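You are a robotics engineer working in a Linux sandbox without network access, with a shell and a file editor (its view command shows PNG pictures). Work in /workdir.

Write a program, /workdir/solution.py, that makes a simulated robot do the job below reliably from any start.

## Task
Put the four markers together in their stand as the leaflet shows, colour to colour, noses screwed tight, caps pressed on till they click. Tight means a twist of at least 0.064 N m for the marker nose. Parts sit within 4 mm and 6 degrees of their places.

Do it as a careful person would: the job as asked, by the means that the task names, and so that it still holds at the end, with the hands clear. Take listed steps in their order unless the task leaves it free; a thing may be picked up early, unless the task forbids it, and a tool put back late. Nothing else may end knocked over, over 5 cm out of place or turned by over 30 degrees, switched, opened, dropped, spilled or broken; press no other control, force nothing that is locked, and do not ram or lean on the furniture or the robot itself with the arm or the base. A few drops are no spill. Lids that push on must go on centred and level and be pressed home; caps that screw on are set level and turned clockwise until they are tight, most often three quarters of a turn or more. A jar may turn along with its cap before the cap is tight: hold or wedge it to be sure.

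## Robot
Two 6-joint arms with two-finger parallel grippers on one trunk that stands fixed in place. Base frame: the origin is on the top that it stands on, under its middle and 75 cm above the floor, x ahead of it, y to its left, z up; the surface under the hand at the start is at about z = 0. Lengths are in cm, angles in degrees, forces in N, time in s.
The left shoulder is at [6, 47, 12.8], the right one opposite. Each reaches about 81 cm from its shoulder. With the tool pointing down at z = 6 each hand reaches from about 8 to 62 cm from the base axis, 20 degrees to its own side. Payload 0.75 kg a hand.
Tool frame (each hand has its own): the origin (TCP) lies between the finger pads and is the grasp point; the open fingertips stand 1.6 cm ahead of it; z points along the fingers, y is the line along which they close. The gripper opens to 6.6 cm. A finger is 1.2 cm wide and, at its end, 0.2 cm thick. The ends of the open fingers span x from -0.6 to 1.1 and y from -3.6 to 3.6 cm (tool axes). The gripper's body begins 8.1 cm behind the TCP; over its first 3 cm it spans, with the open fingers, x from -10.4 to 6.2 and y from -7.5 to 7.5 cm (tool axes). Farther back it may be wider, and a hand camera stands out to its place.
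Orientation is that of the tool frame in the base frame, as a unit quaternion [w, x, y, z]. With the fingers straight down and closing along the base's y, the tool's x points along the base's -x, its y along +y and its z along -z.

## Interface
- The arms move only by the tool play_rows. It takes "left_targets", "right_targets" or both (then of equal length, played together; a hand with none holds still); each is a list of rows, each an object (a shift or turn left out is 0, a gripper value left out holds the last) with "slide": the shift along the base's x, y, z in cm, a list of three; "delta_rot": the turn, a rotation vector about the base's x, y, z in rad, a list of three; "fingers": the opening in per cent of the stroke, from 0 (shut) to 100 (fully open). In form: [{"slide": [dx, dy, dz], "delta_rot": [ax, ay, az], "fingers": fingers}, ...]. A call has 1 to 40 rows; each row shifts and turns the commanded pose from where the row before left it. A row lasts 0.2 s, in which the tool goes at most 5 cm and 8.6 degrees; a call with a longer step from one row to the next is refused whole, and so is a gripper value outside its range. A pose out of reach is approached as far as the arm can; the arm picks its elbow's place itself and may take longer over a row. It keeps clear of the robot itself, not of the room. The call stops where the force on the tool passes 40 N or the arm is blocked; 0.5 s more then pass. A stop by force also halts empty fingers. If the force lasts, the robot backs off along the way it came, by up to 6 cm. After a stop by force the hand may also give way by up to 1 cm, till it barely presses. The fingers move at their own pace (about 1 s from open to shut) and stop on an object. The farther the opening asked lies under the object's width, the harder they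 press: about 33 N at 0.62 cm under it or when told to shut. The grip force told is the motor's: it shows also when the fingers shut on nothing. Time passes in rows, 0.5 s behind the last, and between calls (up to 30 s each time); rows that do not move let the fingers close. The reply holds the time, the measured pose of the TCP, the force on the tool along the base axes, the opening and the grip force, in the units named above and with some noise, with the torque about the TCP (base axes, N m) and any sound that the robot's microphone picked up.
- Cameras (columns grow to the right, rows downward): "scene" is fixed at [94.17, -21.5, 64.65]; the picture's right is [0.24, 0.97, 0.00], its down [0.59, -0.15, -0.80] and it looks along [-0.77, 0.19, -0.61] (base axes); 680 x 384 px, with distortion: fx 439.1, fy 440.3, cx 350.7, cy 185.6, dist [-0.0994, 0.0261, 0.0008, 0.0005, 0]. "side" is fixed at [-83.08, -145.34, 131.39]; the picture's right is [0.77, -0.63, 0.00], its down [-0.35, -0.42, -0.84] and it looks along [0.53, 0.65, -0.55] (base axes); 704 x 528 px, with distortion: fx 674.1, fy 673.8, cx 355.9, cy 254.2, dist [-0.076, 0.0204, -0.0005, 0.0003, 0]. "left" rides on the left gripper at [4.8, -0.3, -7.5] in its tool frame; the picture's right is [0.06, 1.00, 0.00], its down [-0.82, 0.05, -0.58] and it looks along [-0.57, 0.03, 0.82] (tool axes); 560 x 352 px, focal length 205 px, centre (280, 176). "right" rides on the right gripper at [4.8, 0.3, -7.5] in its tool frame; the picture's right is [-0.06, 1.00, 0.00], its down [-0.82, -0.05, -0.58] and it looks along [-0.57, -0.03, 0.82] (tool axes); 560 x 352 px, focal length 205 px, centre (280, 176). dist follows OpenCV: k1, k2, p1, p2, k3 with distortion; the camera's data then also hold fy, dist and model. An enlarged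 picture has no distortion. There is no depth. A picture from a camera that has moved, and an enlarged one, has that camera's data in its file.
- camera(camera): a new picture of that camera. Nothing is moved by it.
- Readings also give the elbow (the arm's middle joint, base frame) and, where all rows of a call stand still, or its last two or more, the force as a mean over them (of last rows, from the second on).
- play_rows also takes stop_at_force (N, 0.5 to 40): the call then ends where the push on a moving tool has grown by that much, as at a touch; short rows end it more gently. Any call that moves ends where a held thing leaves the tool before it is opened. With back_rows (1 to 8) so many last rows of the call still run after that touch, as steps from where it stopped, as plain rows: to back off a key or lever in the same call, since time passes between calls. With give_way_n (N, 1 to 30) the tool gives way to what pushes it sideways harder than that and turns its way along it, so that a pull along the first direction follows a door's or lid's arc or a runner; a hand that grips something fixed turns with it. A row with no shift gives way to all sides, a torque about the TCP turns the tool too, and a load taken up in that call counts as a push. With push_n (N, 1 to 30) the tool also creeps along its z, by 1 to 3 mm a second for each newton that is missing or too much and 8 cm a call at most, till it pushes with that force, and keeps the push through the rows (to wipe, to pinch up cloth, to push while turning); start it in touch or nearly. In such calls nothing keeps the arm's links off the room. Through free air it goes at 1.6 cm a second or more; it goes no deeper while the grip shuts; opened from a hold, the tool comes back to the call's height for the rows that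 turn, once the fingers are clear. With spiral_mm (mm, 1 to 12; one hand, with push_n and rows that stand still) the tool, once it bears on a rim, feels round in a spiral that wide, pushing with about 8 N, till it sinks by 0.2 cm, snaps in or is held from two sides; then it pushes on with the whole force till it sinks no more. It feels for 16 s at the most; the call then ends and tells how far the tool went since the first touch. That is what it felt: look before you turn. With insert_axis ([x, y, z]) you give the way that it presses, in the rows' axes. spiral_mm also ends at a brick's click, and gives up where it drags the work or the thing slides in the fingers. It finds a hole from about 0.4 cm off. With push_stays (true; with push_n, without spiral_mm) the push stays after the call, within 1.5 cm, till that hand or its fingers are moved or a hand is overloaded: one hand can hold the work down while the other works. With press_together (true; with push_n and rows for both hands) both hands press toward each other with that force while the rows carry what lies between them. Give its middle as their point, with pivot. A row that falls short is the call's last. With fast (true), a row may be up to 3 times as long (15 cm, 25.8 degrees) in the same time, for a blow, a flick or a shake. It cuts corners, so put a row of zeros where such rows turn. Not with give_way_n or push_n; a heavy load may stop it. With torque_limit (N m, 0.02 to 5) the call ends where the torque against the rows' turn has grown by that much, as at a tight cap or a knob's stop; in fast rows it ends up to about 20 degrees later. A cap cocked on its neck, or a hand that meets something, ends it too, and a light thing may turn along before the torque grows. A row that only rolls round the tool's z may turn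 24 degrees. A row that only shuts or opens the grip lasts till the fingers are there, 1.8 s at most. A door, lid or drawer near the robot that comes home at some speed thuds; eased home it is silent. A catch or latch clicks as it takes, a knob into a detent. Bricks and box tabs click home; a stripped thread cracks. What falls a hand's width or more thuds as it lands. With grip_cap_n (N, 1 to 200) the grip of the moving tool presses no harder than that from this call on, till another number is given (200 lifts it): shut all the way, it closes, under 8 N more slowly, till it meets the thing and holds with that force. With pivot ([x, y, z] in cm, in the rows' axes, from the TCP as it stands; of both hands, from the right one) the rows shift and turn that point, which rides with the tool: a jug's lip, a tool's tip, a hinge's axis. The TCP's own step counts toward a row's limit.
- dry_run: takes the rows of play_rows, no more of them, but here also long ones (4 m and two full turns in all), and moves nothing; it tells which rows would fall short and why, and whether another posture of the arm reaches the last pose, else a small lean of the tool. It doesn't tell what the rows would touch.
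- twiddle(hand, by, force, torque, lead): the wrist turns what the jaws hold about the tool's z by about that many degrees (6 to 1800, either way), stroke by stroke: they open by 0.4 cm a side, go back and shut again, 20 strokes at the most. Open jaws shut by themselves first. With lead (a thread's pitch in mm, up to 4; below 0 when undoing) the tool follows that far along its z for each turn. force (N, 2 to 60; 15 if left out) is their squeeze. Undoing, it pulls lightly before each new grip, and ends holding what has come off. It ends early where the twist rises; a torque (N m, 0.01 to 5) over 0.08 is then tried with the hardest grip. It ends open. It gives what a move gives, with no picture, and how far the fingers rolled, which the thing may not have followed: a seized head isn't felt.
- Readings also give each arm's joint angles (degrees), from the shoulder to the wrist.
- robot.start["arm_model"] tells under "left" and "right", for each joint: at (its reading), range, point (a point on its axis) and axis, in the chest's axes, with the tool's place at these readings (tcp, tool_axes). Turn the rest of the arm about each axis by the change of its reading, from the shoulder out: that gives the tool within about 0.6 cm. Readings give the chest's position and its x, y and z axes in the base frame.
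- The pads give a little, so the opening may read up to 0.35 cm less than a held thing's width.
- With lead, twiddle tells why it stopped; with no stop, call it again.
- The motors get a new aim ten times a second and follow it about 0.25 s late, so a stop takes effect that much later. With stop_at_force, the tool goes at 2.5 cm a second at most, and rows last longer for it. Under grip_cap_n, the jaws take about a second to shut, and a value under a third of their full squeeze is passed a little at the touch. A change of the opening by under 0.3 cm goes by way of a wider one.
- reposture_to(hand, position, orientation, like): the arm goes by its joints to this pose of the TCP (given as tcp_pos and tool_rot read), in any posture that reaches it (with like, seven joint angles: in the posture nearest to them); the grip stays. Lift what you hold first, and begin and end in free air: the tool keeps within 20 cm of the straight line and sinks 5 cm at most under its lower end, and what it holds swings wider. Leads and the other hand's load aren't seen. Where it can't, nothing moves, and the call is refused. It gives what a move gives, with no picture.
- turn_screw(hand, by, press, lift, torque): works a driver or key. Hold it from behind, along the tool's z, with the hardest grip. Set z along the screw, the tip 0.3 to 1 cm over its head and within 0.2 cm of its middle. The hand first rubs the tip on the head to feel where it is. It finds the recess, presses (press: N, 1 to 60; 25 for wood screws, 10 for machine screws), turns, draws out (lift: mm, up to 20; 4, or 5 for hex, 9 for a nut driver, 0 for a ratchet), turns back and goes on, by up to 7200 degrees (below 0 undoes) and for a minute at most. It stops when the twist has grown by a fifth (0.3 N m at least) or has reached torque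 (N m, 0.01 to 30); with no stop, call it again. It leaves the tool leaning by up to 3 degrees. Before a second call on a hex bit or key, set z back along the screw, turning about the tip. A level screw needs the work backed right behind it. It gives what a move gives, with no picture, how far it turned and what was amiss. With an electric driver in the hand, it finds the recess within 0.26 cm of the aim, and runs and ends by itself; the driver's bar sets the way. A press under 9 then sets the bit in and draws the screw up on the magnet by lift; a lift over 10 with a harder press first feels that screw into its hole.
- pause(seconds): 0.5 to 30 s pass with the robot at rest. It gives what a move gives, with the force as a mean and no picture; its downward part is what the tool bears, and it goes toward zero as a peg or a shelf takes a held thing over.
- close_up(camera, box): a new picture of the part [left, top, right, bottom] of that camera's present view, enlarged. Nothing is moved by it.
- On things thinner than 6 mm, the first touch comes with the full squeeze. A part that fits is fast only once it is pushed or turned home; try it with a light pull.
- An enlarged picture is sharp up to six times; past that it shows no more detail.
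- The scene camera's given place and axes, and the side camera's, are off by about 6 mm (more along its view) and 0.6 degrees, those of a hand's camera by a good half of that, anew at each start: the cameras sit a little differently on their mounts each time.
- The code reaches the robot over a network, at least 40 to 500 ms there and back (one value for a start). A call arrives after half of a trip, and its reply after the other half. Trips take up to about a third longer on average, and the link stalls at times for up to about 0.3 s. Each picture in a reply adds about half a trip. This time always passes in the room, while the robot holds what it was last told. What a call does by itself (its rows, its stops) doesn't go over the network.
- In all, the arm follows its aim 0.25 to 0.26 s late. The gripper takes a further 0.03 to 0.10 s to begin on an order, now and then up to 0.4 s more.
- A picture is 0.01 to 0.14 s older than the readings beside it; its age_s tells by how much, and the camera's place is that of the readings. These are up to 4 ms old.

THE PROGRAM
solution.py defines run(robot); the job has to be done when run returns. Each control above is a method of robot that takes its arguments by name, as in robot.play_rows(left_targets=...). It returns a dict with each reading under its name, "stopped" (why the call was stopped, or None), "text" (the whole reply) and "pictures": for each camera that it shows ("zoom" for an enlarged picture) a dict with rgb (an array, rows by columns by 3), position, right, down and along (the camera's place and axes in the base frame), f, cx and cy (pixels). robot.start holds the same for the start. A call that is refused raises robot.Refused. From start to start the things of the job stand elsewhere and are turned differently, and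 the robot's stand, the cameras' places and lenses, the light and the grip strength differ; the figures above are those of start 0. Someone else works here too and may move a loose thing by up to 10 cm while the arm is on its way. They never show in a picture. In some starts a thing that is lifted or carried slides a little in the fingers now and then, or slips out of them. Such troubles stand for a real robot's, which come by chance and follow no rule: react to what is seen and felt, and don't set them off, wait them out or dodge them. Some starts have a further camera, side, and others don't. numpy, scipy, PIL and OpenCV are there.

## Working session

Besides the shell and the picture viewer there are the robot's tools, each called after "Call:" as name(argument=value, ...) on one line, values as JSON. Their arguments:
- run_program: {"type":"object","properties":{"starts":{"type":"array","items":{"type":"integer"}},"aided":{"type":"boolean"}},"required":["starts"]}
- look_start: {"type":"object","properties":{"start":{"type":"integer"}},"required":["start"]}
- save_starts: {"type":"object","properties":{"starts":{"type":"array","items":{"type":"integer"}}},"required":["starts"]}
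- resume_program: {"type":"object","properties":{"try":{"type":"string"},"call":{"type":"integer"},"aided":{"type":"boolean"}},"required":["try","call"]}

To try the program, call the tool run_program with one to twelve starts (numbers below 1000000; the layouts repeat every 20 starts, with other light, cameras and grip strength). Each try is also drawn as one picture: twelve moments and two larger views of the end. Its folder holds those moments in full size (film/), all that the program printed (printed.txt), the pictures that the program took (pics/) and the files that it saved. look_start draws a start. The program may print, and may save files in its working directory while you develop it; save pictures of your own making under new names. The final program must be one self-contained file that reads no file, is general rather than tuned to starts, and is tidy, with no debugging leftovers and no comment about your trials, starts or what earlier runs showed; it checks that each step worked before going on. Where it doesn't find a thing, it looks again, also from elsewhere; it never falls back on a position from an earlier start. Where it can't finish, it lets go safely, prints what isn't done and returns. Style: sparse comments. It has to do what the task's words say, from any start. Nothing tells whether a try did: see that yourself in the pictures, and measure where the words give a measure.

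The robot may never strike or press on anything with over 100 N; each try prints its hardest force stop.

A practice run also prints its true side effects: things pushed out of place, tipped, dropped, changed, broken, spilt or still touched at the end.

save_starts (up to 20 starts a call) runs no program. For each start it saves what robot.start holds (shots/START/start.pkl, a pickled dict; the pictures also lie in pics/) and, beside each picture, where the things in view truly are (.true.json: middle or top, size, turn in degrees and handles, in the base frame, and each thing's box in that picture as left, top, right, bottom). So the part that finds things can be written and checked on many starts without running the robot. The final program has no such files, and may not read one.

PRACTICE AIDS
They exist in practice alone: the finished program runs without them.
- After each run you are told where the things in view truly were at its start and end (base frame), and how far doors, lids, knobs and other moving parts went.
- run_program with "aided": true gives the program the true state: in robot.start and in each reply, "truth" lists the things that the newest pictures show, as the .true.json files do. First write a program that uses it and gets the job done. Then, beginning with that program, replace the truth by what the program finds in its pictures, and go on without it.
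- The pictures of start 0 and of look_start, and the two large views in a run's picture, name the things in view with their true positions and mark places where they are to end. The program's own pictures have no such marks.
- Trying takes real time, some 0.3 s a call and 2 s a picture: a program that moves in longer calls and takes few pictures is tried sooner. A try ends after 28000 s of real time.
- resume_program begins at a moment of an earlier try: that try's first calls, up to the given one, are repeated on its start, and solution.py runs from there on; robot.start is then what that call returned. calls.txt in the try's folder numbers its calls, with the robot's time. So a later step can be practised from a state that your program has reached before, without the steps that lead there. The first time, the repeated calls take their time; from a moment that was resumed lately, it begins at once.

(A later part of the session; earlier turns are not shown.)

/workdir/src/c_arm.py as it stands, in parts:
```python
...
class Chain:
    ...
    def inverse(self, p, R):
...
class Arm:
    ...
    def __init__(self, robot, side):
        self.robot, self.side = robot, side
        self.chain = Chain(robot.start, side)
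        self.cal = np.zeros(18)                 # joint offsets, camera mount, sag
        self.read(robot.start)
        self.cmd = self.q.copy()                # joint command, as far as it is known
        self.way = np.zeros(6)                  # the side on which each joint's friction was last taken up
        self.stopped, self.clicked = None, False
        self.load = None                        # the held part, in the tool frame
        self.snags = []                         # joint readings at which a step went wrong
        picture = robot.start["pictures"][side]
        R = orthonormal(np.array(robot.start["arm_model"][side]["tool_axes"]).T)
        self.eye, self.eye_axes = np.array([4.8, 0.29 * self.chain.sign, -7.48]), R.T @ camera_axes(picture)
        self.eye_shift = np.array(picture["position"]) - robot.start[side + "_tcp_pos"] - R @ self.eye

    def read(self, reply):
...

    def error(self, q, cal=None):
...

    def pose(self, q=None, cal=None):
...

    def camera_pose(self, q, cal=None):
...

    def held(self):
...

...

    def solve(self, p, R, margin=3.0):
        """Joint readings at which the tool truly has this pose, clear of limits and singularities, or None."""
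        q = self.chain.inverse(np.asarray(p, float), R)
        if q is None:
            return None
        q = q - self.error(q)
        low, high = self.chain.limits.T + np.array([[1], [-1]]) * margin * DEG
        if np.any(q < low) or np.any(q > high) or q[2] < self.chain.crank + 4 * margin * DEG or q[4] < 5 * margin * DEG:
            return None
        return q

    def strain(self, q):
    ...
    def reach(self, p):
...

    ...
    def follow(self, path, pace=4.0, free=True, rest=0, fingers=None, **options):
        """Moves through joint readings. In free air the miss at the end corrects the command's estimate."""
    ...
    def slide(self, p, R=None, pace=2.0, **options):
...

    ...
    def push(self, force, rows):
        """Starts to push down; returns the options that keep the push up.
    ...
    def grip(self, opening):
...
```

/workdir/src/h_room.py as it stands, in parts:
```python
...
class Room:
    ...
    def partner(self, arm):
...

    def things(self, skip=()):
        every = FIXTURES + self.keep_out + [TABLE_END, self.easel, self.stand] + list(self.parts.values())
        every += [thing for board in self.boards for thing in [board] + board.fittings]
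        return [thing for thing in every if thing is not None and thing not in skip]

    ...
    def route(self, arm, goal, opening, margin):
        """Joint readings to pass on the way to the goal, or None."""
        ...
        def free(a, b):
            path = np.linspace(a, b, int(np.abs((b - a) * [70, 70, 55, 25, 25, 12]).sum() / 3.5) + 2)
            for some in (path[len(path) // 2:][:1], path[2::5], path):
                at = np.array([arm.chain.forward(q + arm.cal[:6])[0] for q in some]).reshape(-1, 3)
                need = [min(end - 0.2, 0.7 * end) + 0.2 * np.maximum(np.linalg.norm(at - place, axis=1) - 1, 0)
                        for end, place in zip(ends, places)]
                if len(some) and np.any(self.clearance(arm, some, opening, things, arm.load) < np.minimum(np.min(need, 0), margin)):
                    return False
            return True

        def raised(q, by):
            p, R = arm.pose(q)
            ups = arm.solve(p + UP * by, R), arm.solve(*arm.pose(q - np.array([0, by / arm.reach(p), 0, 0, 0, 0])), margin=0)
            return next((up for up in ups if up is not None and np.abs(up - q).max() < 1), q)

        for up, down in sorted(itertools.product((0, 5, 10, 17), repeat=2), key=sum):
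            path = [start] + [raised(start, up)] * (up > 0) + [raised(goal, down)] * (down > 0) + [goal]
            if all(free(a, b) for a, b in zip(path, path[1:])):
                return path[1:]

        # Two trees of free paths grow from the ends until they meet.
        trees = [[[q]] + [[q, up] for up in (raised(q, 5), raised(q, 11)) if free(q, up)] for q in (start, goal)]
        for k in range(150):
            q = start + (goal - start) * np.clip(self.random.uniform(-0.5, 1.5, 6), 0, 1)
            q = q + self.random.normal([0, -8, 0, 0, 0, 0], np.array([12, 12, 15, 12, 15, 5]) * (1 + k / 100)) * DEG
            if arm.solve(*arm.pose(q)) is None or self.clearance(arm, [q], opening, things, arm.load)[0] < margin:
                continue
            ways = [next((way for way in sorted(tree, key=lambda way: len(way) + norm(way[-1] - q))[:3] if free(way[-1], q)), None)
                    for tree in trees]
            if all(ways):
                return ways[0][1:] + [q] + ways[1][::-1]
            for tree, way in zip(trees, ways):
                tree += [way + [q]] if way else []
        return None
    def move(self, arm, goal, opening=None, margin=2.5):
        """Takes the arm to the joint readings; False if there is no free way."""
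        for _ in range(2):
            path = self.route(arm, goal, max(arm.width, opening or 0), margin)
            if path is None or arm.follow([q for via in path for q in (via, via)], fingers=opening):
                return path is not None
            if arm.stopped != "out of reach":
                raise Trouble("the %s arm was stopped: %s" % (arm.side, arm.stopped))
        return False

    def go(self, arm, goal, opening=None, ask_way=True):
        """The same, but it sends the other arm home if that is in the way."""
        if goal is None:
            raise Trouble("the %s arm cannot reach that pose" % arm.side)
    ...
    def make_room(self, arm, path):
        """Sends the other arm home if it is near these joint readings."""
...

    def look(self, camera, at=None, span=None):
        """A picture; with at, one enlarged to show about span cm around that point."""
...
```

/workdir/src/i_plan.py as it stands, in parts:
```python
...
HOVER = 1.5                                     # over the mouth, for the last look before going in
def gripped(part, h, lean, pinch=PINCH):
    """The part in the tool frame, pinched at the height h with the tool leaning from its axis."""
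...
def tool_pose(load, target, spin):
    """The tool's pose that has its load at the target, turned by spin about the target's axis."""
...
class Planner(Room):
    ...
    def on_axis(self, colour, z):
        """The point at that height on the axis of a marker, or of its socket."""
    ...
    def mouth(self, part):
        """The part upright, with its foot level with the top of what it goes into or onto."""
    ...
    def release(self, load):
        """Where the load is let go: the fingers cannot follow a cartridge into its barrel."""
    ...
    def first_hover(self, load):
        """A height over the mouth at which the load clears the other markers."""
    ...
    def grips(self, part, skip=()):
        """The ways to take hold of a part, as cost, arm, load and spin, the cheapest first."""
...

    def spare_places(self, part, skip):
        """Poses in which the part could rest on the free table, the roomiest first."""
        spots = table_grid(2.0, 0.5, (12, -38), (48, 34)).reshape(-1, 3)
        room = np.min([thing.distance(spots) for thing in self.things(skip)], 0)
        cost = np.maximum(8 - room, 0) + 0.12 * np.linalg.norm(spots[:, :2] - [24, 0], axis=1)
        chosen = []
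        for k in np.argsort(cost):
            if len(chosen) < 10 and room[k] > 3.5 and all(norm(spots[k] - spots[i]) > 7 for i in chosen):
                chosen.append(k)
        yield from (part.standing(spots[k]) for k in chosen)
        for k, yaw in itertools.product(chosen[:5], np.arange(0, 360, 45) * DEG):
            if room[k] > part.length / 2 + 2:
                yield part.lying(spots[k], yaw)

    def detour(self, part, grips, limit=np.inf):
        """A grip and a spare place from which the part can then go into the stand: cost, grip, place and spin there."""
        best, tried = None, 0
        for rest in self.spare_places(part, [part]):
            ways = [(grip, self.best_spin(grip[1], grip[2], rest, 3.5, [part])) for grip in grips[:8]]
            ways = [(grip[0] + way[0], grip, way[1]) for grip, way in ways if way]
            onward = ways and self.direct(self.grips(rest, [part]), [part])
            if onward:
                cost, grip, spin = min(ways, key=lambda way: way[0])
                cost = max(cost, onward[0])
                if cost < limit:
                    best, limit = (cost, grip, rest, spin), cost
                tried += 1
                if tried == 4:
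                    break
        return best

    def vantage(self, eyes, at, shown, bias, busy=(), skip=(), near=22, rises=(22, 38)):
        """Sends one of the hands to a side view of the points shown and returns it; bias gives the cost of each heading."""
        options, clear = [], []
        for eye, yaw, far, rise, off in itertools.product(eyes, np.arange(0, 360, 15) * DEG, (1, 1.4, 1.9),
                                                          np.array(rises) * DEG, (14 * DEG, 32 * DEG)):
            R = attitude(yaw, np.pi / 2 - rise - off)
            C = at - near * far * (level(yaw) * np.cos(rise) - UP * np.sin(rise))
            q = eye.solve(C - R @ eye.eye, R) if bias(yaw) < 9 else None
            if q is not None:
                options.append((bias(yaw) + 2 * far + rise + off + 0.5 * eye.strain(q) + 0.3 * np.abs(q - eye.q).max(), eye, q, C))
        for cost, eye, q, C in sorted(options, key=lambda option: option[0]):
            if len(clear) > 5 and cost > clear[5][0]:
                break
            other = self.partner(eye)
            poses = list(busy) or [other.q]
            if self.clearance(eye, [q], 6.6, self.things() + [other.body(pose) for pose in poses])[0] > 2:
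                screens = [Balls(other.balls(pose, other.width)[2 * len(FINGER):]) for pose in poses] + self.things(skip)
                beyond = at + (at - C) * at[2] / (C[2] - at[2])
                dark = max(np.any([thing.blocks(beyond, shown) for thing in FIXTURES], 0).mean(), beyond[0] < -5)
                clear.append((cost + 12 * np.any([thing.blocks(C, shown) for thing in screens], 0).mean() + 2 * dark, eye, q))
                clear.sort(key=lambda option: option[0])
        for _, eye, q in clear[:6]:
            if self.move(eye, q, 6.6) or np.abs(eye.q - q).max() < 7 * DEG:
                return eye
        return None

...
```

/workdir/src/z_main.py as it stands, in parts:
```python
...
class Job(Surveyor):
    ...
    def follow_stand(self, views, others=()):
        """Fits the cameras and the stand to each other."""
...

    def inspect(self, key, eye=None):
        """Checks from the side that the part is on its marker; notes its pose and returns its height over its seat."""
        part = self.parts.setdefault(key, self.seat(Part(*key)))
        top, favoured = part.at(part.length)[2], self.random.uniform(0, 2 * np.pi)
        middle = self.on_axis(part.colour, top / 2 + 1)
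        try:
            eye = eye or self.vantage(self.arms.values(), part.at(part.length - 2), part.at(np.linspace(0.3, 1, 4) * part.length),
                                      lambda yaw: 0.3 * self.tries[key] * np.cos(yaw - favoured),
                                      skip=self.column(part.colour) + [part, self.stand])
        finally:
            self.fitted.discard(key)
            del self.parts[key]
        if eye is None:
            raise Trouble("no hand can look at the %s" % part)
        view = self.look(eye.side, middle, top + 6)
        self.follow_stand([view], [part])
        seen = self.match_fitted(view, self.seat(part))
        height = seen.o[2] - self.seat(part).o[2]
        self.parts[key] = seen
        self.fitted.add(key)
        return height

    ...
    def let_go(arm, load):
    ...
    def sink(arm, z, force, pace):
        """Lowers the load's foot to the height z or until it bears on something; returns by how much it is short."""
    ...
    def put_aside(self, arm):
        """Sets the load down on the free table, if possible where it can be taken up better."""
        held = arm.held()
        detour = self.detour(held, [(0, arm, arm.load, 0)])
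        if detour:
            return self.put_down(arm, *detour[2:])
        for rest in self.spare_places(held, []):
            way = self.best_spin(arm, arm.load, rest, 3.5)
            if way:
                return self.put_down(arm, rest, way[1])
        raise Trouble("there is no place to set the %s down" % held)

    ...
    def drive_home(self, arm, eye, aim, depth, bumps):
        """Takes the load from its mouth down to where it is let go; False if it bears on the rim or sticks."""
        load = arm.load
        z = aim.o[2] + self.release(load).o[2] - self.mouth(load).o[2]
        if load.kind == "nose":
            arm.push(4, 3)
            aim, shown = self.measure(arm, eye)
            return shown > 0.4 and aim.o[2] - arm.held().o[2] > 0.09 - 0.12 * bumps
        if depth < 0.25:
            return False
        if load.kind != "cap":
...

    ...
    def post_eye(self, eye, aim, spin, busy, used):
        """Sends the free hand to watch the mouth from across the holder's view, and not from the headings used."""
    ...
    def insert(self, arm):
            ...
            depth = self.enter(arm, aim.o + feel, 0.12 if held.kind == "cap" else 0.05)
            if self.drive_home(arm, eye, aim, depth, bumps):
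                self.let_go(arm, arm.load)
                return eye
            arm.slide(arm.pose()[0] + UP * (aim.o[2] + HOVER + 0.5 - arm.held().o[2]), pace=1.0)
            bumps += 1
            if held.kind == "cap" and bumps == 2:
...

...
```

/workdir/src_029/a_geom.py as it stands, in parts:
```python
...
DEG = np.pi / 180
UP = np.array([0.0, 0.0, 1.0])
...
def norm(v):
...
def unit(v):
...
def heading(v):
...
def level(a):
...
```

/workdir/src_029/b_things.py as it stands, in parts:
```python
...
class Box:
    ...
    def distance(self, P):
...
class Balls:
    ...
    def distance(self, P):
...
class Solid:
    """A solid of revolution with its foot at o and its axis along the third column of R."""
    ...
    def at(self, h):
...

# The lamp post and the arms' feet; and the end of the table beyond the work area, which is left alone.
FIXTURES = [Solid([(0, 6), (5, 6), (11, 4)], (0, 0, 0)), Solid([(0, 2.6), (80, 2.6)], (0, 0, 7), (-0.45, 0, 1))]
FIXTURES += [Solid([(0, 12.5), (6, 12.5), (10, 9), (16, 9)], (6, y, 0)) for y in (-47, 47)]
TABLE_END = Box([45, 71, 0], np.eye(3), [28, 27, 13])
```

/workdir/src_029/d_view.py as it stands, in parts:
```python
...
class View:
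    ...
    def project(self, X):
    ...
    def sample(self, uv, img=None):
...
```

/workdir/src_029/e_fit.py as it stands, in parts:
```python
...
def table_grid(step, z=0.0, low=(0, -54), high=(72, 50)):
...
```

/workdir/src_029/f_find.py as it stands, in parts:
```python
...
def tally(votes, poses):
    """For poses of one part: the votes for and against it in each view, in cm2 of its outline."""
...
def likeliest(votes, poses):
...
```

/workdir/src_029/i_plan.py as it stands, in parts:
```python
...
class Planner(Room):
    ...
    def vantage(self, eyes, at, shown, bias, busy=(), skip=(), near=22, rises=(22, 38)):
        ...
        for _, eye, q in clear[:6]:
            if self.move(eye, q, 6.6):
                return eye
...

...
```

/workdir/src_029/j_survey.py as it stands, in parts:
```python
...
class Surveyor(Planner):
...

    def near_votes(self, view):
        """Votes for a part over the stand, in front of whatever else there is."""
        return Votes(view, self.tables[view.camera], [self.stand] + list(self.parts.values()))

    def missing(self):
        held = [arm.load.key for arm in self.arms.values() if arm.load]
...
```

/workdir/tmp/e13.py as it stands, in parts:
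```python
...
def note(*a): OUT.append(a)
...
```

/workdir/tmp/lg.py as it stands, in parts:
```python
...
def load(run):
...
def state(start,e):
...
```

View /workdir/tmp/m.png

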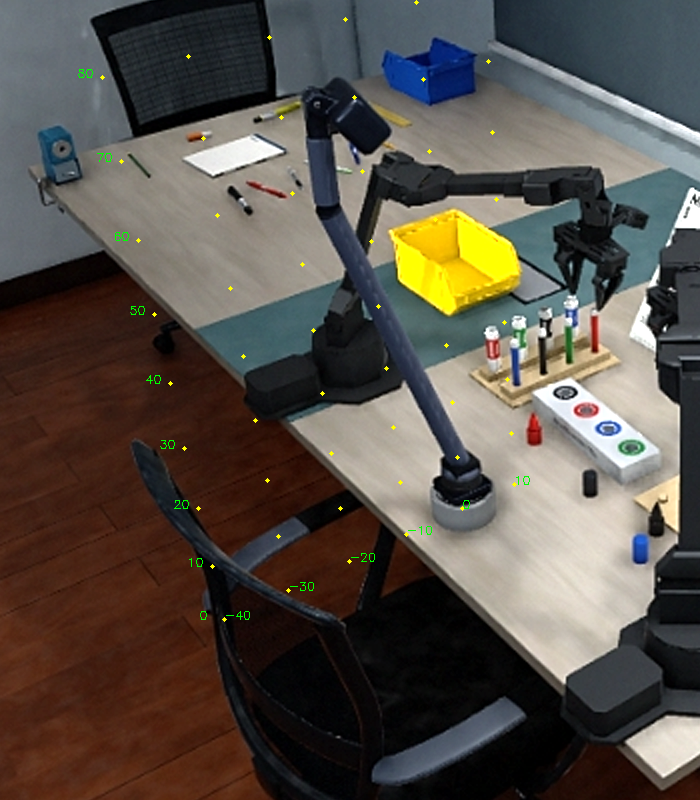

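```bash
cd /workdir; cp -r src src_030; python3 - <<'E'
import re
def sub(f,a,b):
    s=open(f).read();assert s.count(a)==1,(f,a,s.count(a));open(f,'w').write(s.replace(a,b))
sub('src/b_things.py','''# The lamp post and the arms' feet; and the end of the table beyond the work area, which is left alone.
FIXTURES = [Solid([(0, 6), (5, 6), (11, 4)], (0, 0, 0)), Solid([(0, 2.6), (80, 2.6)], (0, 0, 7), (-0.45, 0, 1))]
FIXTURES += [Solid([(0, 12.5), (6, 12.5), (10, 9), (16, 9)], (6, y, 0)) for y in (-47, 47)]
TABLE_END = Box([45, 71, 0], np.eye(3), [28, 27, 13])
''','''# The robot's post with its head, and the arms' feet; and the end of the table and the space behind it, which are left alone.
FIXTURES = [Solid([(0, 6), (5, 6), (11, 4)], (0, 0, 0)), Solid([(0, 2.6), (15, 3.5), (50, 3.5)], (0, 0, 9), (-0.35, 0, 1)),
            Box([-12, 0, 65], np.eye(3), [10, 8, 12])]
FIXTURES += [Solid([(0, 12.5), (6, 12.5), (10, 9), (16, 9)], (6, y, 0)) for y in (-47, 47)]
OFF_LIMITS = [Box([45, 71, 0], np.eye(3), [28, 27, 13]), Box([-45, 0, 30], np.eye(3), [30, 28, 60])]
''')
sub('src/h_room.py','FIXTURES + self.keep_out + [TABLE_END, self.easel, self.stand]','FIXTURES + OFF_LIMITS + self.keep_out + [self.easel, self.stand]')
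sub('src/c_arm.py','''    def solve(self, p, R, margin=3.0):
        """Joint readings at which the tool truly has this pose, clear of limits and singularities, or None."""
        q = self.chain.inverse(np.asarray(p, float), R)
        if q is None:
            return None
        q = q - self.error(q)
        low, high = self.chain.limits.T + np.array([[1], [-1]]) * margin * DEG
        if np.any(q < low) or np.any(q > high) or q[2] < self.chain.crank + 4 * margin * DEG or q[4] < 5 * margin * DEG:
            return None
        return q
''','''    def allows(self, q, margin):
        """Whether the joint readings are clear of limits and singularities."""
        low, high = self.chain.limits.T + np.array([[1], [-1]]) * margin * DEG
        return np.all(q > low) and np.all(q < high) and q[2] > self.chain.crank + 4 * margin * DEG and q[4] > 5 * margin * DEG

    def solve(self, p, R, margin=3.0):
        """Joint readings at which the tool truly has this pose, or None."""
        q = self.chain.inverse(np.asarray(p, float), R)
        q = None if q is None else q - self.error(q)
        return q if q is not None and self.allows(q, margin) else None
''')
sub('src/c_arm.py','''        self.snags = []                         # joint readings at which a step went wrong
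''','''        self.snags = []                         # joint readings at which a step went wrong
        self.barred = []                        # and those that the arm would not go to
''')
sub('src/h_room.py','''/ 3.5) + 2)
            for some in''','''/ 3.5) + 2)
            if any(np.linalg.norm(path - q, axis=1).min() < 6 * DEG for q in arm.barred):
                return False
            for some in''')
sub('src/h_room.py','''            ups = arm.solve(p + UP * by, R), arm.solve(*arm.pose(q - np.array([0, by / arm.reach(p), 0, 0, 0, 0])), margin=0)
            return next((up for up in ups if up is not None and np.abs(up - q).max() < 1), q)
''','''            ups = arm.solve(p + UP * by, R), q - np.array([0, by / arm.reach(p), 0, 0, 0, 0])
            return next((up for up in ups if up is not None and arm.allows(up, 1) and np.abs(up - q).max() < 1), q)
''')
sub('src/h_room.py','''            if arm.solve(*arm.pose(q)) is None or self.clearance''','''            if not arm.allows(q, 5) or self.clearance''')
sub('src/h_room.py','''        for k in range(150):''','''        for k in range(200):''')
sub('src/h_room.py','''        for _ in range(2):
            path = self.route(arm, goal, max(arm.width, opening or 0), margin)
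''','''        for _ in range(2):
            start, path = arm.q, self.route(arm, goal, max(arm.width, opening or 0), margin)
''')
sub('src/h_room.py','''(arm.side, arm.stopped))
        return False
''','''(arm.side, arm.stopped))
            back, ahead = min(zip([start] + path, path), key=lambda leg: sum(norm(q - arm.q) for q in leg) - norm(leg[1] - leg[0]))
            arm.barred.append(arm.q + 7 * DEG * unit(ahead - back))
            arm.follow([back])
        return False
''')
sub('src/i_plan.py','''if self.move(eye, q, 6.6) or np.abs(eye.q - q).max() < 7 * DEG:''','''if self.move(eye, q, 6.6):''')
E
grep -n "TABLE_END" src/* tmp/sim.py tmp/dev.py; ./build.sh; cd tmp; cat > bh3.py <<'E'
from lg import *
R=pickle.load(open('poses.pkl','rb'))
G=np.array([[ (t.distance(r[4][:,:3])-r[4][:,3]).min() for t in FIXTURES[:3]+OFF_LIMITS[1:]] for r in R])
print([(G[:,k]<2).sum() for k in range(4)])
for k in np.argsort(G[:,1:].min(1))[:40]: print(R[k][:4],G[k].round(1))
E
timeout 200 python3 bh3.py | head -44
```

```text
src/f_find.py:167:    tops = (total >= cv2.dilate(total, np.ones((9, 9), np.uint8))) & (total > 0.6) & (TABLE_END.distance(grid) > 0)
[np.int64(1), np.int64(78), np.int64(17), np.int64(52)]
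('030_start613', 33, 'right', False) [ 15.6   8.8  17.1 -20.7]
('025_start413', 89, 'left', False) [ 13.    5.2  14.8 -16.2]
('030_start615', 91, 'left', False) [ 10.3   4.   15.2 -13.1]
('025_start415', 99, 'left', False) [ 10.2   3.7  15.  -13. ]
('025_start415', 131, 'left', False) [ 14.6   3.1  10.2 -12.9]
('030_start615', 123, 'left', False) [ 14.9   2.8   9.7 -12.8]
('029_start608', 71, 'right', False) [ 11.3   5.5  15.4 -11.1]
('025_start413', 99, 'left', False) [ 14.3   9.7  17.3 -10.9]
('025_start408', 71, 'right', False) [ 10.6   5.3  15.9 -10.6]
('029_start603', 147, 'left', False) [16.8  6.9 11.5 -9.7]
('029_start603', 103, 'left', False) [12.7  7.7 16.5 -9.6]
('030_start623', 99, 'left', False) [12.5  7.7 16.5 -9.6]
('030_start623', 133, 'left', False) [16.8  7.1 11.7 -9.4]
('025_start403', 129, 'left', False) [16.8  6.9 11.5 -9.4]
('028_start503', 116, 'left', False) [12.5  7.7 16.6 -9.3]
('030_start621', 130, 'left', False) [14.6  3.2 10.2 -9.2]
('025_start403', 99, 'left', False) [12.3  7.2 16.3 -9.2]
('025_start401', 141, 'left', False) [14.7  3.4 10.2 -9.2]
('029_start601', 132, 'left', False) [14.5  3.3 10.2 -9.1]
('025_start413', 121, 'left', False) [14.9  9.9 15.9 -7.3]
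('025_start415', 139, 'left', False) [15.   2.7  9.5 -6.2]
('030_start615', 129, 'left', False) [15.   3.1  9.8 -6.1]
('025_start413', 79, 'left', False) [14.6  9.7 17.7 -5.7]
('030_start623', 127, 'left', False) [14.6  3.4 10.2 -4.8]
('029_start603', 141, 'left', False) [14.6  3.   9.9 -4.5]
('025_start403', 123, 'left', False) [14.7  3.   9.8 -4.3]
('028_start503', 106, 'left', False) [ 9.7  2.7 15.1 -4.3]
('029_start603', 93, 'left', False) [ 9.9  2.9 15.  -4.2]
('028_start503', 140, 'left', False) [15.   3.4  9.8 -4.2]
('025_start403', 89, 'left', False) [ 9.8  2.6 14.9 -4. ]
('030_start616', 127, 'left', False) [14.2  2.2  9.8 -3.9]
('025_start416', 165, 'left', False) [14.   2.4 10.1 -3.8]
('025_start416', 171, 'left', False) [18.8 -0.5  2.  -2.7]
('025_start418', 89, 'right', False) [13.6 -2.5  6.5  4.9]
('030_start616', 133, 'left', False) [18.5 -0.5  2.2 -2.5]
('028_start514', 160, 'left', False) [13.7  8.8 15.2 -2.4]
('025_start404', 153, 'left', False) [15.2 -1.8  9.6  6.7]
('030_start617', 133, 'left', False) [13.3  1.2  9.7 -1.7]
('028_start514', 134, 'left', False) [ 3.8  2.4 23.4 -1.7]
('029_start605', 123, 'right', False) [13.8  1.1  9.8 -1.6]
```

```bash
cd /workdir; python3 - <<'E'
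def sub(f,a,b):
    s=open(f).read();assert s.count(a)==1,(f,a,s.count(a));open(f,'w').write(s.replace(a,b))
sub('src/b_things.py','''OFF_LIMITS = [Box([45, 71, 0], np.eye(3), [28, 27, 13]), Box([-45, 0, 30], np.eye(3), [30, 28, 60])]''','''TABLE_END = Box([45, 71, 0], np.eye(3), [28, 27, 13])
BEHIND = Box([-48, 0, 30], np.eye(3), [30, 28, 60])''')
sub('src/b_things.py','(15, 3.5), (50, 3.5)','(15, 3.1), (50, 3.1)')
sub('src/h_room.py','FIXTURES + OFF_LIMITS + self.keep_out + [self.easel, self.stand]','FIXTURES + self.keep_out + [TABLE_END, BEHIND, self.easel, self.stand]')
E
./build.sh; cd tmp; cat > pe.py <<'E'
from lg import *
import re
def fake(j):
    def follow(a):
        def f(path,**k):
            a.n=getattr(a,'n',0)+len(path)//2;a.q=path[-1];return True
        return f
    for a in j.arms.values(): a.follow=follow(a)
for r in sys.argv[1:]:
    start,log=load(r);L=open('/workdir/runs/%03d_start%s/notes.txt'%(int(r.split(':')[0]),r.split(':')[1])).read()
    out=[];t0=time.time()
    for i,name,spin in re.findall(r' p(\d+) insert (\w+ \w+) .*spin (\d+)',L):
        i=int(i);spin=int(spin)*DEG
        if i+2>=len(log): continue
        j=state(start,log[i+1]);fake(j);arm=j.arms[log[i+1]['cam']];eye=j.partner(arm)
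        if arm.load is None: continue
        aim=j.mouth(arm.load);old=heading(aim.o-eye.camera_pose(eye.q)[0]);eye.q=log[i]['arms'][eye.side]['q']
        gap=j.first_hover(arm.load)
        busy=[arm.solve(*tool_pose(arm.load, at, spin), margin=1.0) for at in (aim.raised(gap), aim, j.release(arm.load))];busy=[q for q in busy if q is not None]
        j.make_room(arm,busy);used=[]
        try:
            j.post_eye(eye,aim,spin,busy,used);c=lambda a:round(np.degrees(np.arccos(abs(np.cos(a-spin)))))
            out.append('%d>%d/%d%s'%(c(old),c(used[0]),norm(aim.o-eye.camera_pose(eye.q)[0]),'' if eye.n<4 else '*'))
        except Trouble as t: out.append('FAIL '+name)
    print(r,'%.0fs'%(time.time()-t0),' '.join(out),flush=True)
E
(timeout 550 python3 pe.py 25:413 30:615 29:603 30:616 > pe1.txt &  timeout 550 python3 pe.py 29:608 28:514 29:601 29:609 > pe2.txt; wait); cat pe1.txt pe2.txt
```

```text
25:413 11s 89>89/31 90>89/22 76>76/31 89>89/22 90>89/31 89>89/31 59>59/31 74>74/31 59>59/31 89>89/29 89>89/29 74>74/29* 75>74/20 59>59/31 59>61/20 89>89/31
30:615 14s 59>60/22 60>60/31 89>90/31 89>90/22 89>90/31 90>90/31* 90>90/31 90>90/31 60>60/31 89>89/31 74>59/31* 89>74/31* 74>74/22 89>89/31 75>59/31* 89>89/31
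29:603 16s 74>60/21 90>90/21* 60>60/30 90>90/30 90>90/30 90>90/30 90>90/30 90>90/30 89>90/30 90>90/30 90>90/30* 90>90/30 90>90/30 89>90/21 90>90/30 90>90/30
30:616 15s 59>60/21 90>90/30* 74>75/30 90>90/30 89>90/30 89>90/30* 61>45/30 89>90/30* 89>89/30* 89>89/30 58>59/22* 89>89/30 74>74/22 59>59/22 89>89/30* 74>59/30
29:608 12s 75>75/22 60>60/22 90>90/22 89>90/22 75>75/22 90>75/30 89>90/30 90>90/30 89>90/30* 90>45/22 89>90/30 90>90/30 60>60/22 76>60/30 90>90/30 75>90/30
28:514 11s 45>45/31 75>75/31 74>75/22 60>60/22 74>75/22 60>60/31* 90>90/31 76>75/31 90>90/21 60>60/31 90>75/22 90>90/30 45>30/22 60>45/22 59>60/30 75>75/21
29:601 19s 89>90/21 89>90/21* 75>75/30 90>90/30 90>90/30 90>90/30 60>60/30* 60>60/30* 90>90/30 90>90/30 90>90/30* 75>75/21 89>90/30 89>90/30 89>75/30 90>90/30
29:609 16s 74>75/30 76>75/21 75>75/30* 75>75/30 59>60/21 75>75/21 90>90/30 76>75/30 74>75/21 89>90/30 89>90/30 90>90/30 75>75/21 90>90/30 90>90/30 89>90/30*
```

```bash
cd /workdir; sed -n 1,110p src/f_find.py
```

```text
# ---------------------------------------------------------------- finding things by their colours

STEP = 0.4
DEEP = False  #D


def mosaic(views, tables, z, things):
    """The table from above: the median over the views, relative to the table's own colour."""
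    grid = table_grid(STEP, z)
    P = grid.reshape(-1, 3)
    layers = np.full((len(views), len(P), 3), np.inf, np.float32)
    for layer, view in zip(layers, views):
        seen = view.sees(P, things)
        layer[seen] = view.sample(view.project(P[seen])) / tables[view.camera]
    layers.sort(0)
    n, i = np.isfinite(layers[..., 0]).sum(0), np.arange(len(P))
    median = (layers[np.maximum(n - 1, 0) // 2, i] + layers[np.minimum(n // 2, len(views) - 1), i]) / 2
    return grid, np.where(n[:, None] > 0, median, np.float32(1)).reshape(grid.shape)


def find_rectangle(grid, image, size, yaws, open_side=False):
    """Contrast, middle and yaw of the rectangle that is brightest against its surroundings."""
    n = int((np.hypot(*size) / 2 + 2.5) / STEP)
    cells = np.dstack(np.meshgrid(np.arange(-n, n + 1), np.arange(-n, n + 1))) * STEP
    best = -np.inf, None, None
    for yaw in yaws:
        local = cells @ rot_z(yaw)[:2, :2]
        out = (np.abs(local) - np.array(size) / 2).max(-1)
        inner = np.clip(0.5 - out / STEP, 0, 1)
        frame = (1 - inner) * (out < 1.5) * ((local[..., 0] < size[0] / 2) | (not open_side))
        inner *= out > -3
        response = cv2.filter2D(image, -1, np.float32(inner / inner.sum() - frame / frame.sum()), borderType=cv2.BORDER_REPLICATE)
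        if response.max() > best[0]:
            best = response.max(), grid.reshape(-1, 3)[response.argmax()], yaw
    return best


def find_easel(grid, top, views, things):
    pale = np.clip(np.log(top.min(-1) + 0.01), 0, 0.3)
    contrast, at, yaw = find_rectangle(grid, pale, (3, 42), np.arange(-50, 51, 1.5) * DEG, open_side=True)
    easel = Easel(at - 1.5 * level(yaw), yaw)
    share = refine([(v, None) for v in views], [(easel, ON_TABLE)], (10, 7, 5, 3, 3), things)[0][0]
    return easel if contrast > 0.05 and share > 0.3 else None


def find_boards(grid, top):
    """The rack, which is the darker of the two, and the peg board."""
    wood = np.clip((np.log((top[..., 1] + 0.05) / (top[..., 2] + 0.05)) - 0.05) / 0.1, 0, 1)
    wood *= (top[..., 0] > top[..., 1]) & (top[..., 2] > 0.4)
    found = []
    for _ in range(2):
        contrast, at, yaw = find_rectangle(grid, wood, Board.SIZE, np.arange(-90, 90, 2) * DEG)
        if contrast > 0.3:
            on = Board(at, yaw, False).distance(grid) < 0.3
            found.append((np.median(top[on]), at, yaw))
            wood[on] = 0
    found.sort(key=lambda board: board[0])
    return [Board(at, yaw, rails=k < len(found) - 1 or shade < 0.9) for k, (shade, at, yaw) in enumerate(found)]


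def find_backdrop(grid, top):
    """For each of the COLOURS, where the table's surroundings are of that colour themselves."""
    wide = cv2.morphologyEx(np.uint8(tints(top) > 0.15), cv2.MORPH_OPEN, np.ones((13, 13), np.uint8))
    return cv2.dilate(wide, np.ones((9, 9), np.uint8))


class Votes:
    """For each pixel of a view and each of the COLOURS, how much it speaks for or against a part being there."""

    def __init__(self, view, table, things=(), backdrop=None):
        self.view = view
        tint = cv2.morphologyEx(tints(view.img / np.float32(table)), cv2.MORPH_CLOSE, np.ones((3, 3), np.uint8))
        rays = view.rays(np.dstack(np.meshgrid(*(np.arange(1.5, n + 2, 4) for n in view.size))))
        Q = view.C + rays.reshape(-1, 3) * (view.C[2] / np.maximum(-rays[..., 2:], 0.02)).reshape(-1, 1)
        stands = [thing for thing in things if isinstance(thing, Stand)]
        bare = view.sees(Q, [thing for thing in things if thing not in stands and not isinstance(thing, Part)], margin=-4)
        plain = np.repeat(bare[:, None], 4, 1)
        if backdrop is not None:
            cell = np.round((Q[:, :2] - table_grid(STEP)[0, 0, :2]) / STEP).astype(int)
            on = np.all((cell >= 0) & (cell < backdrop.shape[1::-1]), 1)
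            plain[on] &= backdrop[cell[on, 1], cell[on, 0]] == 0
            plain &= on[:, None]
            bare &= on
            for stand in stands:
                bare &= ~stand.blocks(view.C, Q)
        for stand in stands:
            on_top = stand.distance(view.C + (Q - view.C) * (1 - stand.TOP / view.C[2])) < 0.01
            plain[:, 3] &= on_top | ~stand.blocks(view.C, Q, 0.8)

        def full(mask):
            mask = cv2.resize(np.uint8(mask.reshape(*rays.shape[:2], -1)), None, fx=4, fy=4, interpolation=cv2.INTER_NEAREST)
            return np.atleast_3d(cv2.erode(mask, np.ones((5, 5), np.uint8)))[:view.size[1], :view.size[0]]

        votes = tint * full(plain) - (1 - np.minimum(tint.sum(-1, keepdims=True), 1)) * full(bare)
        self.maps = dict(zip(COLOURS, np.ascontiguousarray(np.int16(100 * votes).transpose(2, 0, 1))))
        for stand in stands:
            for colour, ring in zip(stand.colours, stand.rings(Stand.RING + 0.3, 16)):
                self.explain(ring, colour, "black")
        for part in things:
            if isinstance(part, Part):
                self.explain(part.hull(0.25), part.colour)

    def only(self, colour):
        twin = copy.copy(self)
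        twin.maps = {colour: self.maps[colour].copy()}
        return twin

    def explain(self, hull, *colours):
```

```bash
cd /workdir; python3 - <<'E'
def sub(f,a,b):
    s=open(f).read();assert s.count(a)==1,(f,a,s.count(a));open(f,'w').write(s.replace(a,b))
sub('src/j_survey.py','''    def near_votes(self, view):''','''    def near_votes(self, view, skip=()):''')
sub('src/j_survey.py','''[self.stand] + list(self.parts.values()))

    def missing''','''[self.stand] + [part for part in self.parts.values() if part not in skip])

    def missing''')
sub('src/z_main.py','''            arm.push(4, 3)
            aim, shown''','''            arm.push(4, 3)
            if depth > 0.14:
                return True
            aim, shown''')
sub('src/z_main.py','''    def inspect(self, key, eye=None):''','''    def barrel_lifted(self, eye, nose):
        """Whether the barrel hangs from the held nose, which then has caught its thread."""
        view = self.look(eye.side, self.on_axis(nose.colour, 7), 20)
        self.follow_stand([view], [nose])
        column = self.column(nose.colour)
        hanging = column[0].raised(nose.o[2] + 0.2 - self.mouth(nose).o[2])
        note("  lifted", hanging.o[2] - column[0].o[2], tally([self.near_votes(view, column)], [column[0], hanging]))  #D
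        return likeliest([self.near_votes(view, column)], [column[0], hanging]) == 1

    def inspect(self, key, eye=None):''')
sub('src/z_main.py','''            if self.drive_home(arm, eye, aim, depth, bumps):
                self.let_go(arm, arm.load)
                return eye
            arm.slide(arm.pose()[0] + UP * (aim.o[2] + HOVER + 0.5 - arm.held().o[2]), pace=1.0)
''','''            home = self.drive_home(arm, eye, aim, depth, bumps)
            if not home:
                arm.slide(arm.pose()[0] + UP * (aim.o[2] + HOVER + 0.4 - arm.held().o[2]), pace=1.0)
                if held.kind == "nose" and self.barrel_lifted(eye, arm.held()):
                    home = self.sink(arm, aim.o[2] - 0.3, 4, 0.3) < 0.7
            if home:
                self.let_go(arm, arm.load)
                return eye
''')
sub('src/i_plan.py','''    def spare_places(self, part, skip):
        """Poses in which the part could rest on the free table, the roomiest first."""
        spots = table_grid(2.0, 0.5, (12, -38), (48, 34)).reshape(-1, 3)
''','''    def spare_places(self, part, arms):
        """Poses in which one of the arms could leave the part on the free table, the roomiest first."""
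        spots = table_grid(2.0, 0.5, (12, -38), (48, 34)).reshape(-1, 3)
        spots = spots[[min(arm.reach(spot) for arm in arms) < 60 for spot in spots]]
''')
sub('src/i_plan.py','for thing in self.things(skip)], 0)\n        cost = np.maximum(8','for thing in self.things([part])], 0)\n        cost = np.maximum(8')
sub('src/i_plan.py','self.spare_places(part, [part]):','self.spare_places(part, {grip[1] for grip in grips[:8]}):')
sub('src/z_main.py','self.spare_places(held, []):','self.spare_places(held, [arm]):')
E
sed -n 110,150p src/f_find.py; ./build.sh; cd tmp; cat > bl.py <<'E'
from lg import *
import re,dev
OUT=[]
dev.note=lambda *a:OUT.append(a)
def test(r,i,by=None):
    start,log=load(r);j=state(start,log[i-1]);v=view(j,log[i]);j.look=lambda *a:v
    arm=j.arms[log[i-1]['cam']];nose=arm.held()
    if by: nose=j.mouth(nose).raised(by)
    print(r,i,nose,j.barrel_lifted(j.partner(arm),nose),*OUT[-1][1:])
test('30:614',90,1.5);test('30:614',92,1.5);test('30:614',86,1.9);test('30:614',84,1.9);test('30:614',75,1.9)
for r in('30:612','29:604','29:606','30:615','30:631'):
    L=open('/workdir/runs/%03d_start%s/notes.txt'%(int(r.split(':')[0]),r.split(':')[1])).read()
    for i in re.findall(r' p(\d+) insert \w+ nose',L): test(r,int(i)+4,1.9)
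start,log=load('30:613');j=state(start,log[38]);a=j.arms['left'];p=j.parts.pop(('barrel','red'));a.load=gripped(p,6.6,0);a.width=2.2
j.put_down=lambda arm,rest,spin:print('down',rest.middle,rest.axis,spin)
j.put_aside(a)
E
timeout 500 python3 bl.py
```

```text
    def explain(self, hull, *colours):
        """A known thing's colours speak for no other part, and it may hide any."""
        cover = self.view.cover(hull)
        for colour, votes in self.maps.items():
            votes[cover] = (np.minimum if colour in colours else np.maximum)(votes[cover], 0)

    def at(self, P, colour):
        uv = self.view.project(P)
        return self.view.sample(uv, self.maps[colour]) * self.view.inside(uv, 0) / 100


def tally(votes, poses):
    """For poses of one part: the votes for and against it in each view, in cm2 of its outline."""
    P, A = poses[0].skin(0.5)
    o, R = np.array([p.o for p in poses]), np.array([p.R.T for p in poses])
    P, A = o[:, None] + P @ R, A @ R
    pro, contra = np.zeros((2, len(votes), len(poses)))
    for k, vote in enumerate(votes):
        value = np.maximum((A @ unit(vote.view.C - P.mean(1))[..., None])[..., 0], 0)
        value[value > 0] *= vote.at(P[value > 0], poses[0].colour)
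        pro[k], contra[k] = np.maximum(value, 0).sum(1), np.maximum(-value, 0).sum(1)
    return pro, contra * poses[0].shape["plain"]


def judge(votes, part):
    """Support for the part's pose, counting its best view by half, and the share of the votes that agree."""
    pro, contra = tally(votes, [part])
    return (pro - contra).sum() - 0.5 * (pro - contra).max(initial=0), pro.sum() / max((pro + contra).sum(), 1e-6)


def likeliest(votes, poses):
    pro, contra = tally(votes, poses)
    return int((pro - contra).sum(0).argmax())


def place_part(votes, part, spot, floor, yaws=None):
    """The best of the part's resting poses about the spot: standing, or lying toward about one of the yaws."""
    def pose(x, y, yaw):
        xy = np.array([x, y])
        return part.standing(xy, floor) if yaws is None else part.lying(xy, yaw, floor)

30:614 90 black nose True 1.6999999999999993 (array([[1.69, 4.14]]), array([[1.29, 0.45]]))
30:614 92 black nose True 1.6999999999999993 (array([[1.  , 2.24]]), array([[1.06, 0.37]]))
30:614 86 black nose True 2.0999999999999996 (array([[2.22, 2.9 ]]), array([[0.71, 0.63]]))
30:614 84 black nose True 2.0999999999999996 (array([[1.86, 2.46]]), array([[0.76, 0.94]]))
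30:614 75 black nose False 2.0999999999999996 (array([[1.57, 0.91]]), array([[0.55, 0.1 ]]))
30:612 82 black nose True 2.0999999999999996 (array([[1.78, 2.6 ]]), array([[0.71, 0.86]]))
30:612 92 red nose True 2.0999999999999996 (array([[2.4 , 2.87]]), array([[0.5 , 0.91]]))
30:612 102 blue nose True 2.0999999999999996 (array([[2.52, 3.03]]), array([[0.6 , 0.92]]))
30:612 112 green nose False 2.0999999999999996 (array([[4.47, 3.99]]), array([[0.34, 0.11]]))
29:604 72 green nose True 2.0999999999999996 (array([[2.06, 2.33]]), array([[0.66, 0.79]]))
29:604 83 blue nose False 2.0999999999999996 (array([[3.68, 3.2 ]]), array([[0.31, 0.49]]))
29:604 93 red nose True 2.0999999999999996 (array([[1.98, 2.41]]), array([[0.78, 0.94]]))
29:604 103 black nose False 2.0999999999999996 (array([[2.94, 2.58]]), array([[0.68, 0.64]]))
29:606 74 green nose True 2.0999999999999996 (array([[2.26, 2.64]]), array([[0.61, 0.79]]))
29:606 85 blue nose False 2.0999999999999996 (array([[3.58, 3.43]]), array([[0.17, 0.25]]))
29:606 95 red nose True 2.0999999999999996 (array([[2.2 , 2.75]]), array([[0.04, 0.04]]))
29:606 105 black nose True 2.0999999999999996 (array([[1.33, 1.91]]), array([[0.43, 0.62]]))
30:615 72 black nose False 2.0999999999999996 (array([[0.94, 1.34]]), array([[0.12, 0.85]]))
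30:615 84 red nose True 2.0999999999999996 (array([[2.81, 3.3 ]]), array([[0.48, 0.65]]))
30:615 94 green nose False 2.0999999999999996 (array([[4.91, 3.8 ]]), array([[0.69, 0.92]]))
30:615 104 blue nose True 2.0999999999999996 (array([[2.06, 2.81]]), array([[0.25, 0.15]]))
30:631 72 black nose True 2.0999999999999996 (array([[1.62, 2.2 ]]), array([[0.54, 0.54]]))
30:631 82 red nose True 2.0999999999999996 (array([[2.29, 2.84]]), array([[0.54, 0.48]]))
30:631 92 blue nose True 2.0999999999999996 (array([[2.33, 2.88]]), array([[0.5 , 0.48]]))
30:631 102 green nose True 2.0999999999999996 (array([[2.11, 2.45]]), array([[0.59, 0.78]]))
down [38.   14.    4.75] [0. 0. 1.] 0.7853981633974483
```

```bash
cd /workdir; python3 - <<'E'
import re
def sub(f,a,b):
    s=open(f).read();assert s.count(a)==1,(f,a,s.count(a));open(f,'w').write(s.replace(a,b))
sub('src/j_survey.py','''    def near_votes(self, view, skip=()):''','''    def near_votes(self, view):''')
sub('src/j_survey.py','''[self.stand] + [part for part in self.parts.values() if part not in skip])

    def missing''','''[self.stand] + list(self.parts.values()))

    def missing''')
s=open('src/z_main.py').read()
a=s.index('    def barrel_lifted');b=s.index('    def inspect(')
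s=s[:a]+'''    def barrel_lifted(self, eye, nose):
        """Whether the held nose has caught its thread and drawn the barrel up: its white foot then shows, and not its white collar."""
        barrel = self.column(nose.colour)[0]
        view = self.look(eye.side, barrel.at(6), 20)
        self.follow_stand([view], [nose])
        front = barrel.radius * np.array([level(heading(view.C - barrel.o) + a) for a in np.linspace(-0.7, 0.7, 7)])
        foot, collar = (np.median(view.sample(view.project(barrel.at(h + np.linspace(0, 0.9, 6))[:, None] + front)).min(-1)) for h in (4.3, 8.2))
        note("  lifted", foot, collar)  #D
        return foot > collar

'''+s[b:]
open('src/z_main.py','w').write(s)
E
./build.sh; cd tmp; sed -i "s/for r in('30:612'/for r in('28:514','30:623','29:608','30:612'/" bl.py; timeout 500 python3 bl.py | awk '{printf "%s %s %s %s %.0f %.0f; ", $1,$2,$3,$5,$6,$7}'
```

```text
30:614 90 black True 62 9; 30:614 92 black True 61 13; 30:614 86 black False 9 63; 30:614 84 black False 9 80; 30:614 75 black False 10 71; 28:514 89 black False 46 62; 28:514 105 red False 8 76; 28:514 131 green False 10 80; 28:514 141 blue False 12 61; 30:623 72 black False 6 63; 30:623 82 red False 3 54; 30:623 92 blue True 83 60; 30:623 102 green False 8 55; 29:608 74 black False 8 52; 29:608 84 red False 9 72; 29:608 94 blue False 5 54; 29:608 104 green False 8 75; 30:612 82 black False 19 124; 30:612 92 red False 19 124; 30:612 102 blue False 17 111; 30:612 112 green False 8 63; 29:604 72 green False 17 92; 29:604 83 blue False 31 99; 29:604 93 red False 24 121; 29:604 103 black False 14 79; 29:606 74 green False 11 70; 29:606 85 blue False 35 70; 29:606 95 red True 87 70; 29:606 105 black False 7 65; 30:615 72 black True 94 89; 30:615 84 red False 10 91; 30:615 94 green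 False 9 75; 30:615 104 blue False 9 63; 30:631 72 black False 7 60; 30:631 82 red False 8 75; 30:631 92 blue False 11 78; 30:631 102 green False 9 63; down [38. 14. [0. 0 1; 
```

```bash
cd /workdir; sed -i 's/        return foot > collar/        return collar < 0.5 * foot/' src/z_main.py; ./build.sh; cd tmp; (timeout 560 python3 sim.py 114 > s1.txt 2>&1 & timeout 560 python3 sim.py 103 > s2.txt 2>&1; wait); tail -n 8 s1.txt s2.txt | cut -c1-200
```

```text
==> s1.txt <==
  File "/workdir/tmp/sim.py", line 37, in play_rows
    o=super().play_rows(**{side+'_targets':rows});s.sync()
  File "/workdir/tmp/fake.py", line 14, in play_rows
    q=s.ch[side].inverse(p,R);assert q is not None;s.cmd[side]=q;a=types.SimpleNamespace(chain=s.ch[side]);b=Arm.band(a,q);a.band=lambda q:b;q=q-Arm.lead(a,q,0);s.q[side]=np.clip(s.q[side],q-b,q+b)
                                     ^^^^^^^^^^^^^
AssertionError

clock 934 cpu 172 real 176 pics 106

==> s2.txt <==
   SIM fitted blue nose [-0.01  0.03  0.6 ]
   SIM fitted green nose [-0.03  0.02  0.6 ]
   SIM fitted black cap [-0.05  0.08  0.91]
   SIM fitted red cap [0.   0.03 0.47]
   SIM fitted blue cap [-0.07 -0.1   0.59]
   SIM fitted green cap [-0.06 -0.13  0.74]
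all four markers are assembled
clock 1154 cpu 211 real 212 pics 126
```

```bash
cd /workdir/tmp; grep -v "^ *$" s1.txt | tail -n 28 | cut -c1-200; ls notes.txt 2>/dev/null; sed -n 1,60p sim.py | cut -c1-220
```

```text
   SIM fitted black barrel [ 0.04 -0.04 -0.  ]
   SIM fitted red barrel [ 0.02 -0.05  0.  ]
   SIM fitted green barrel [ 0.02 -0.06  0.  ]
   SIM fitted blue barrel [-0.01 -0.06  0.  ]
   SIM fitted black cartridge [ 0.07 -0.1   1.43]
   SIM fitted red cartridge [ 0.03 -0.11  1.42]
   SIM fitted green cartridge [ 0.03 -0.12  1.42]
   SIM fitted blue cartridge [ 0.04 -0.12  1.4 ]
   SIM fitted black nose [-0.01  0.04  0.6 ]
   SIM fitted red nose [ 0.04 -0.03  0.6 ]
   SIM fitted green nose [ 0.04 -0.03  0.6 ]
   SIM fitted blue nose [0.01 0.02 0.6 ]
, **options)
  File "/workdir/exp/log.py", line 20, in play_rows
    DEV['calls']+=1;r=s.r.play_rows(**k); DEV['clock']=r['clock']
                      ~~~~~~~~~~~~~^^^^^
  File "/workdir/tmp/sim.py", line 37, in play_rows
    o=super().play_rows(**{side+'_targets':rows});s.sync()
  File "/workdir/tmp/fake.py", line 14, in play_rows
    q=s.ch[side].inverse(p,R);assert q is not None;s.cmd[side]=q;a=types.SimpleNamespace(chain=s.ch[side]);b=Arm.band(a,q);a.band=lambda q:b;q=q-Arm.lead(a,q,0);s.q[side]=np.clip(s.q[side],q-b,q+b)
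                                     ^^^^^^^^^^^^^
AssertionError
clock 934 cpu 172 real 176 pics 106
notes.txt
# crude offline stand-in with painted pictures, to exercise the code paths
from world import *
import dev;exec(compile(open('/workdir/exp/log.py').read(),'/workdir/exp/log.py','exec'),dev.__dict__)
RGB=dict(red=(190,35,35),green=(30,140,60),blue=(35,65,190),black=(28,28,30))
class Sim(Fake):
    def __init__(s,n,events=()):
        super().__init__(n%20);w=world(n);s.true=fill(Planner(s),w);s.P=s.true.parts;s.held={};s.turn={};s.events=list(events);s.npick=0
        for k,p in list(s.P.items()):
            if p.upright: s.P[k]=p.moved(p.o)
        s.arms=s.true.arms
    def sync(s):
        for k,a in s.arms.items():
            a.q=s.q[k];a.width=s.w[k]
            if k in s.held: s.P[s.held[k].key]=s.held[k].out_of(*a.pose())
    def play_rows(s,**k):
        side='left' if 'left_targets' in k else 'right';rows=k[side+'_targets'];a=s.arms[side];stopped=None;text=''
        assert 1<=len(rows)<=40;json.dumps(k)
        if any(r.get('fingers',1)==0 for r in rows):
            p,R=a.pose();near=[x for x in s.P.values() if x.distance(p+R@PINCH)<0.1]
            near=[x for x in near if not(x.key in s.true.fitted and x.kind in KINDS[:2])]
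            near.sort(key=lambda x:-KINDS.index(x.kind))
            if near:
                s.hold[side]=2*near[0].radius-.08
                if near[0].key not in s.true.fitted: s.held[side]=near[0].into(p,R);s.npick+=1
                s.touch=near[0]
        if any(r.get('fingers',0)*.066>s.hold[side]>0 for r in rows):
            s.hold[side]=0
            if side in s.held:
                x=s.P[s.held.pop(side).key];seat=s.true.seat(x)
                if norm((x.o-seat.o)[:2])<.5: 
                    print('   SIM fitted',x,x.o-seat.o);s.P[x.key]=seat.raised(.6*(x.kind=='nose'));s.true.fitted.add(x.key)
                else: print('   SIM left',x,x.o,x.axis)
        if 'torque_limit' in k and s.hold[side]:
            x=s.touch;t=s.turn.get(x.key,0);by=sum(norm(r.get('delta_rot',[0])) for r in rows)
            if t+by>1100*DEG: rows=rows[:max(1,int(len(rows)*(1100*DEG-t)/by))];stopped='the torque grew'
            s.turn[x.key]=t=min(t+by,1100*DEG);s.P[x.key]=s.true.seat(x).raised(.6*(1-t/(1100*DEG)))
        o=super().play_rows(**{side+'_targets':rows});s.sync()
        if side in s.held:
            x=s.P[s.held[side].key];seat=s.true.seat(x)
            low=seat.o[2]+.6*(x.kind=='nose') if norm((x.o-seat.o)[:2])<.5 else 0 if x.upright else x.shape['lying'][1]
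            if x.o[2]<low-.03:
                p,R=a.pose();s.q[side]=a.chain.inverse(p+UP*(low-x.o[2]),R);s.cmd[side]=s.q[side]+a.lead(s.q[side],0);s.sync();o=super().play_rows(**{side+'_targets':[{}]});stopped='force';text='heard: snap'*(x.kind=='ca
            if ('slip',s.npick) in s.events and x.o[2]>8:
                s.events.remove(('slip',s.npick));s.held.pop(side);s.hold[side]=s.w[side]=0;s.P[x.key]=x.lying(next(s.true.spare_places(x,[x])).o,1.0);o=super().play_rows(**{side+'_targets':[{}]});stopped='left the tool'
            if ('stand',s.npick) in s.events:
                s.events.remove(('stand',s.npick));old=copy.copy(s.true.stand);s.true.stand.o=old.o+[-2,3,0];s.true.stand.R=rot_z(.1)@old.R;s.true.square_up();print('   SIM stand moved')
        o.update(stopped=stopped,text=text,left_force=[0,0,0],right_force=[0,0,0]);return o
    def close_up(s,camera,box): return {'pictures':{'zoom':s.render(camera,box)}}
    def camera(s,camera): return {'pictures':{camera:s.render(camera)}}
    def render(s,cam,box=None):
        p=dict(s.start['pictures'][cam]);h,w=p['rgb'].shape[:2];p['dist']=None;p.pop('fy',None)
        if box:
            assert box[0]>=0 and box[1]>=0 and box[2]<=w and box[3]<=h,box
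            z=w/(box[2]-box[0]);p['f']*=z;p['cx']=(p['cx']-box[0])*z;p['cy']=(p['cy']-box[1])*z
        if cam in s.arms:
            a=s.arms[cam];C,R=a.camera_pose(a.q);p.update(position=C+a.eye_shift,right=R[:,0],down=R[:,1],along=R[:,2])
        else: C,R=np.array(p['position']),camera_axes(p)
        S=2;im=np.full((h*S,w*S,3),150,np.uint8)
        def poly(P,col):
            Y=(np.asarray(P)-C)@R;Y=Y[Y[:,2]>1]
```

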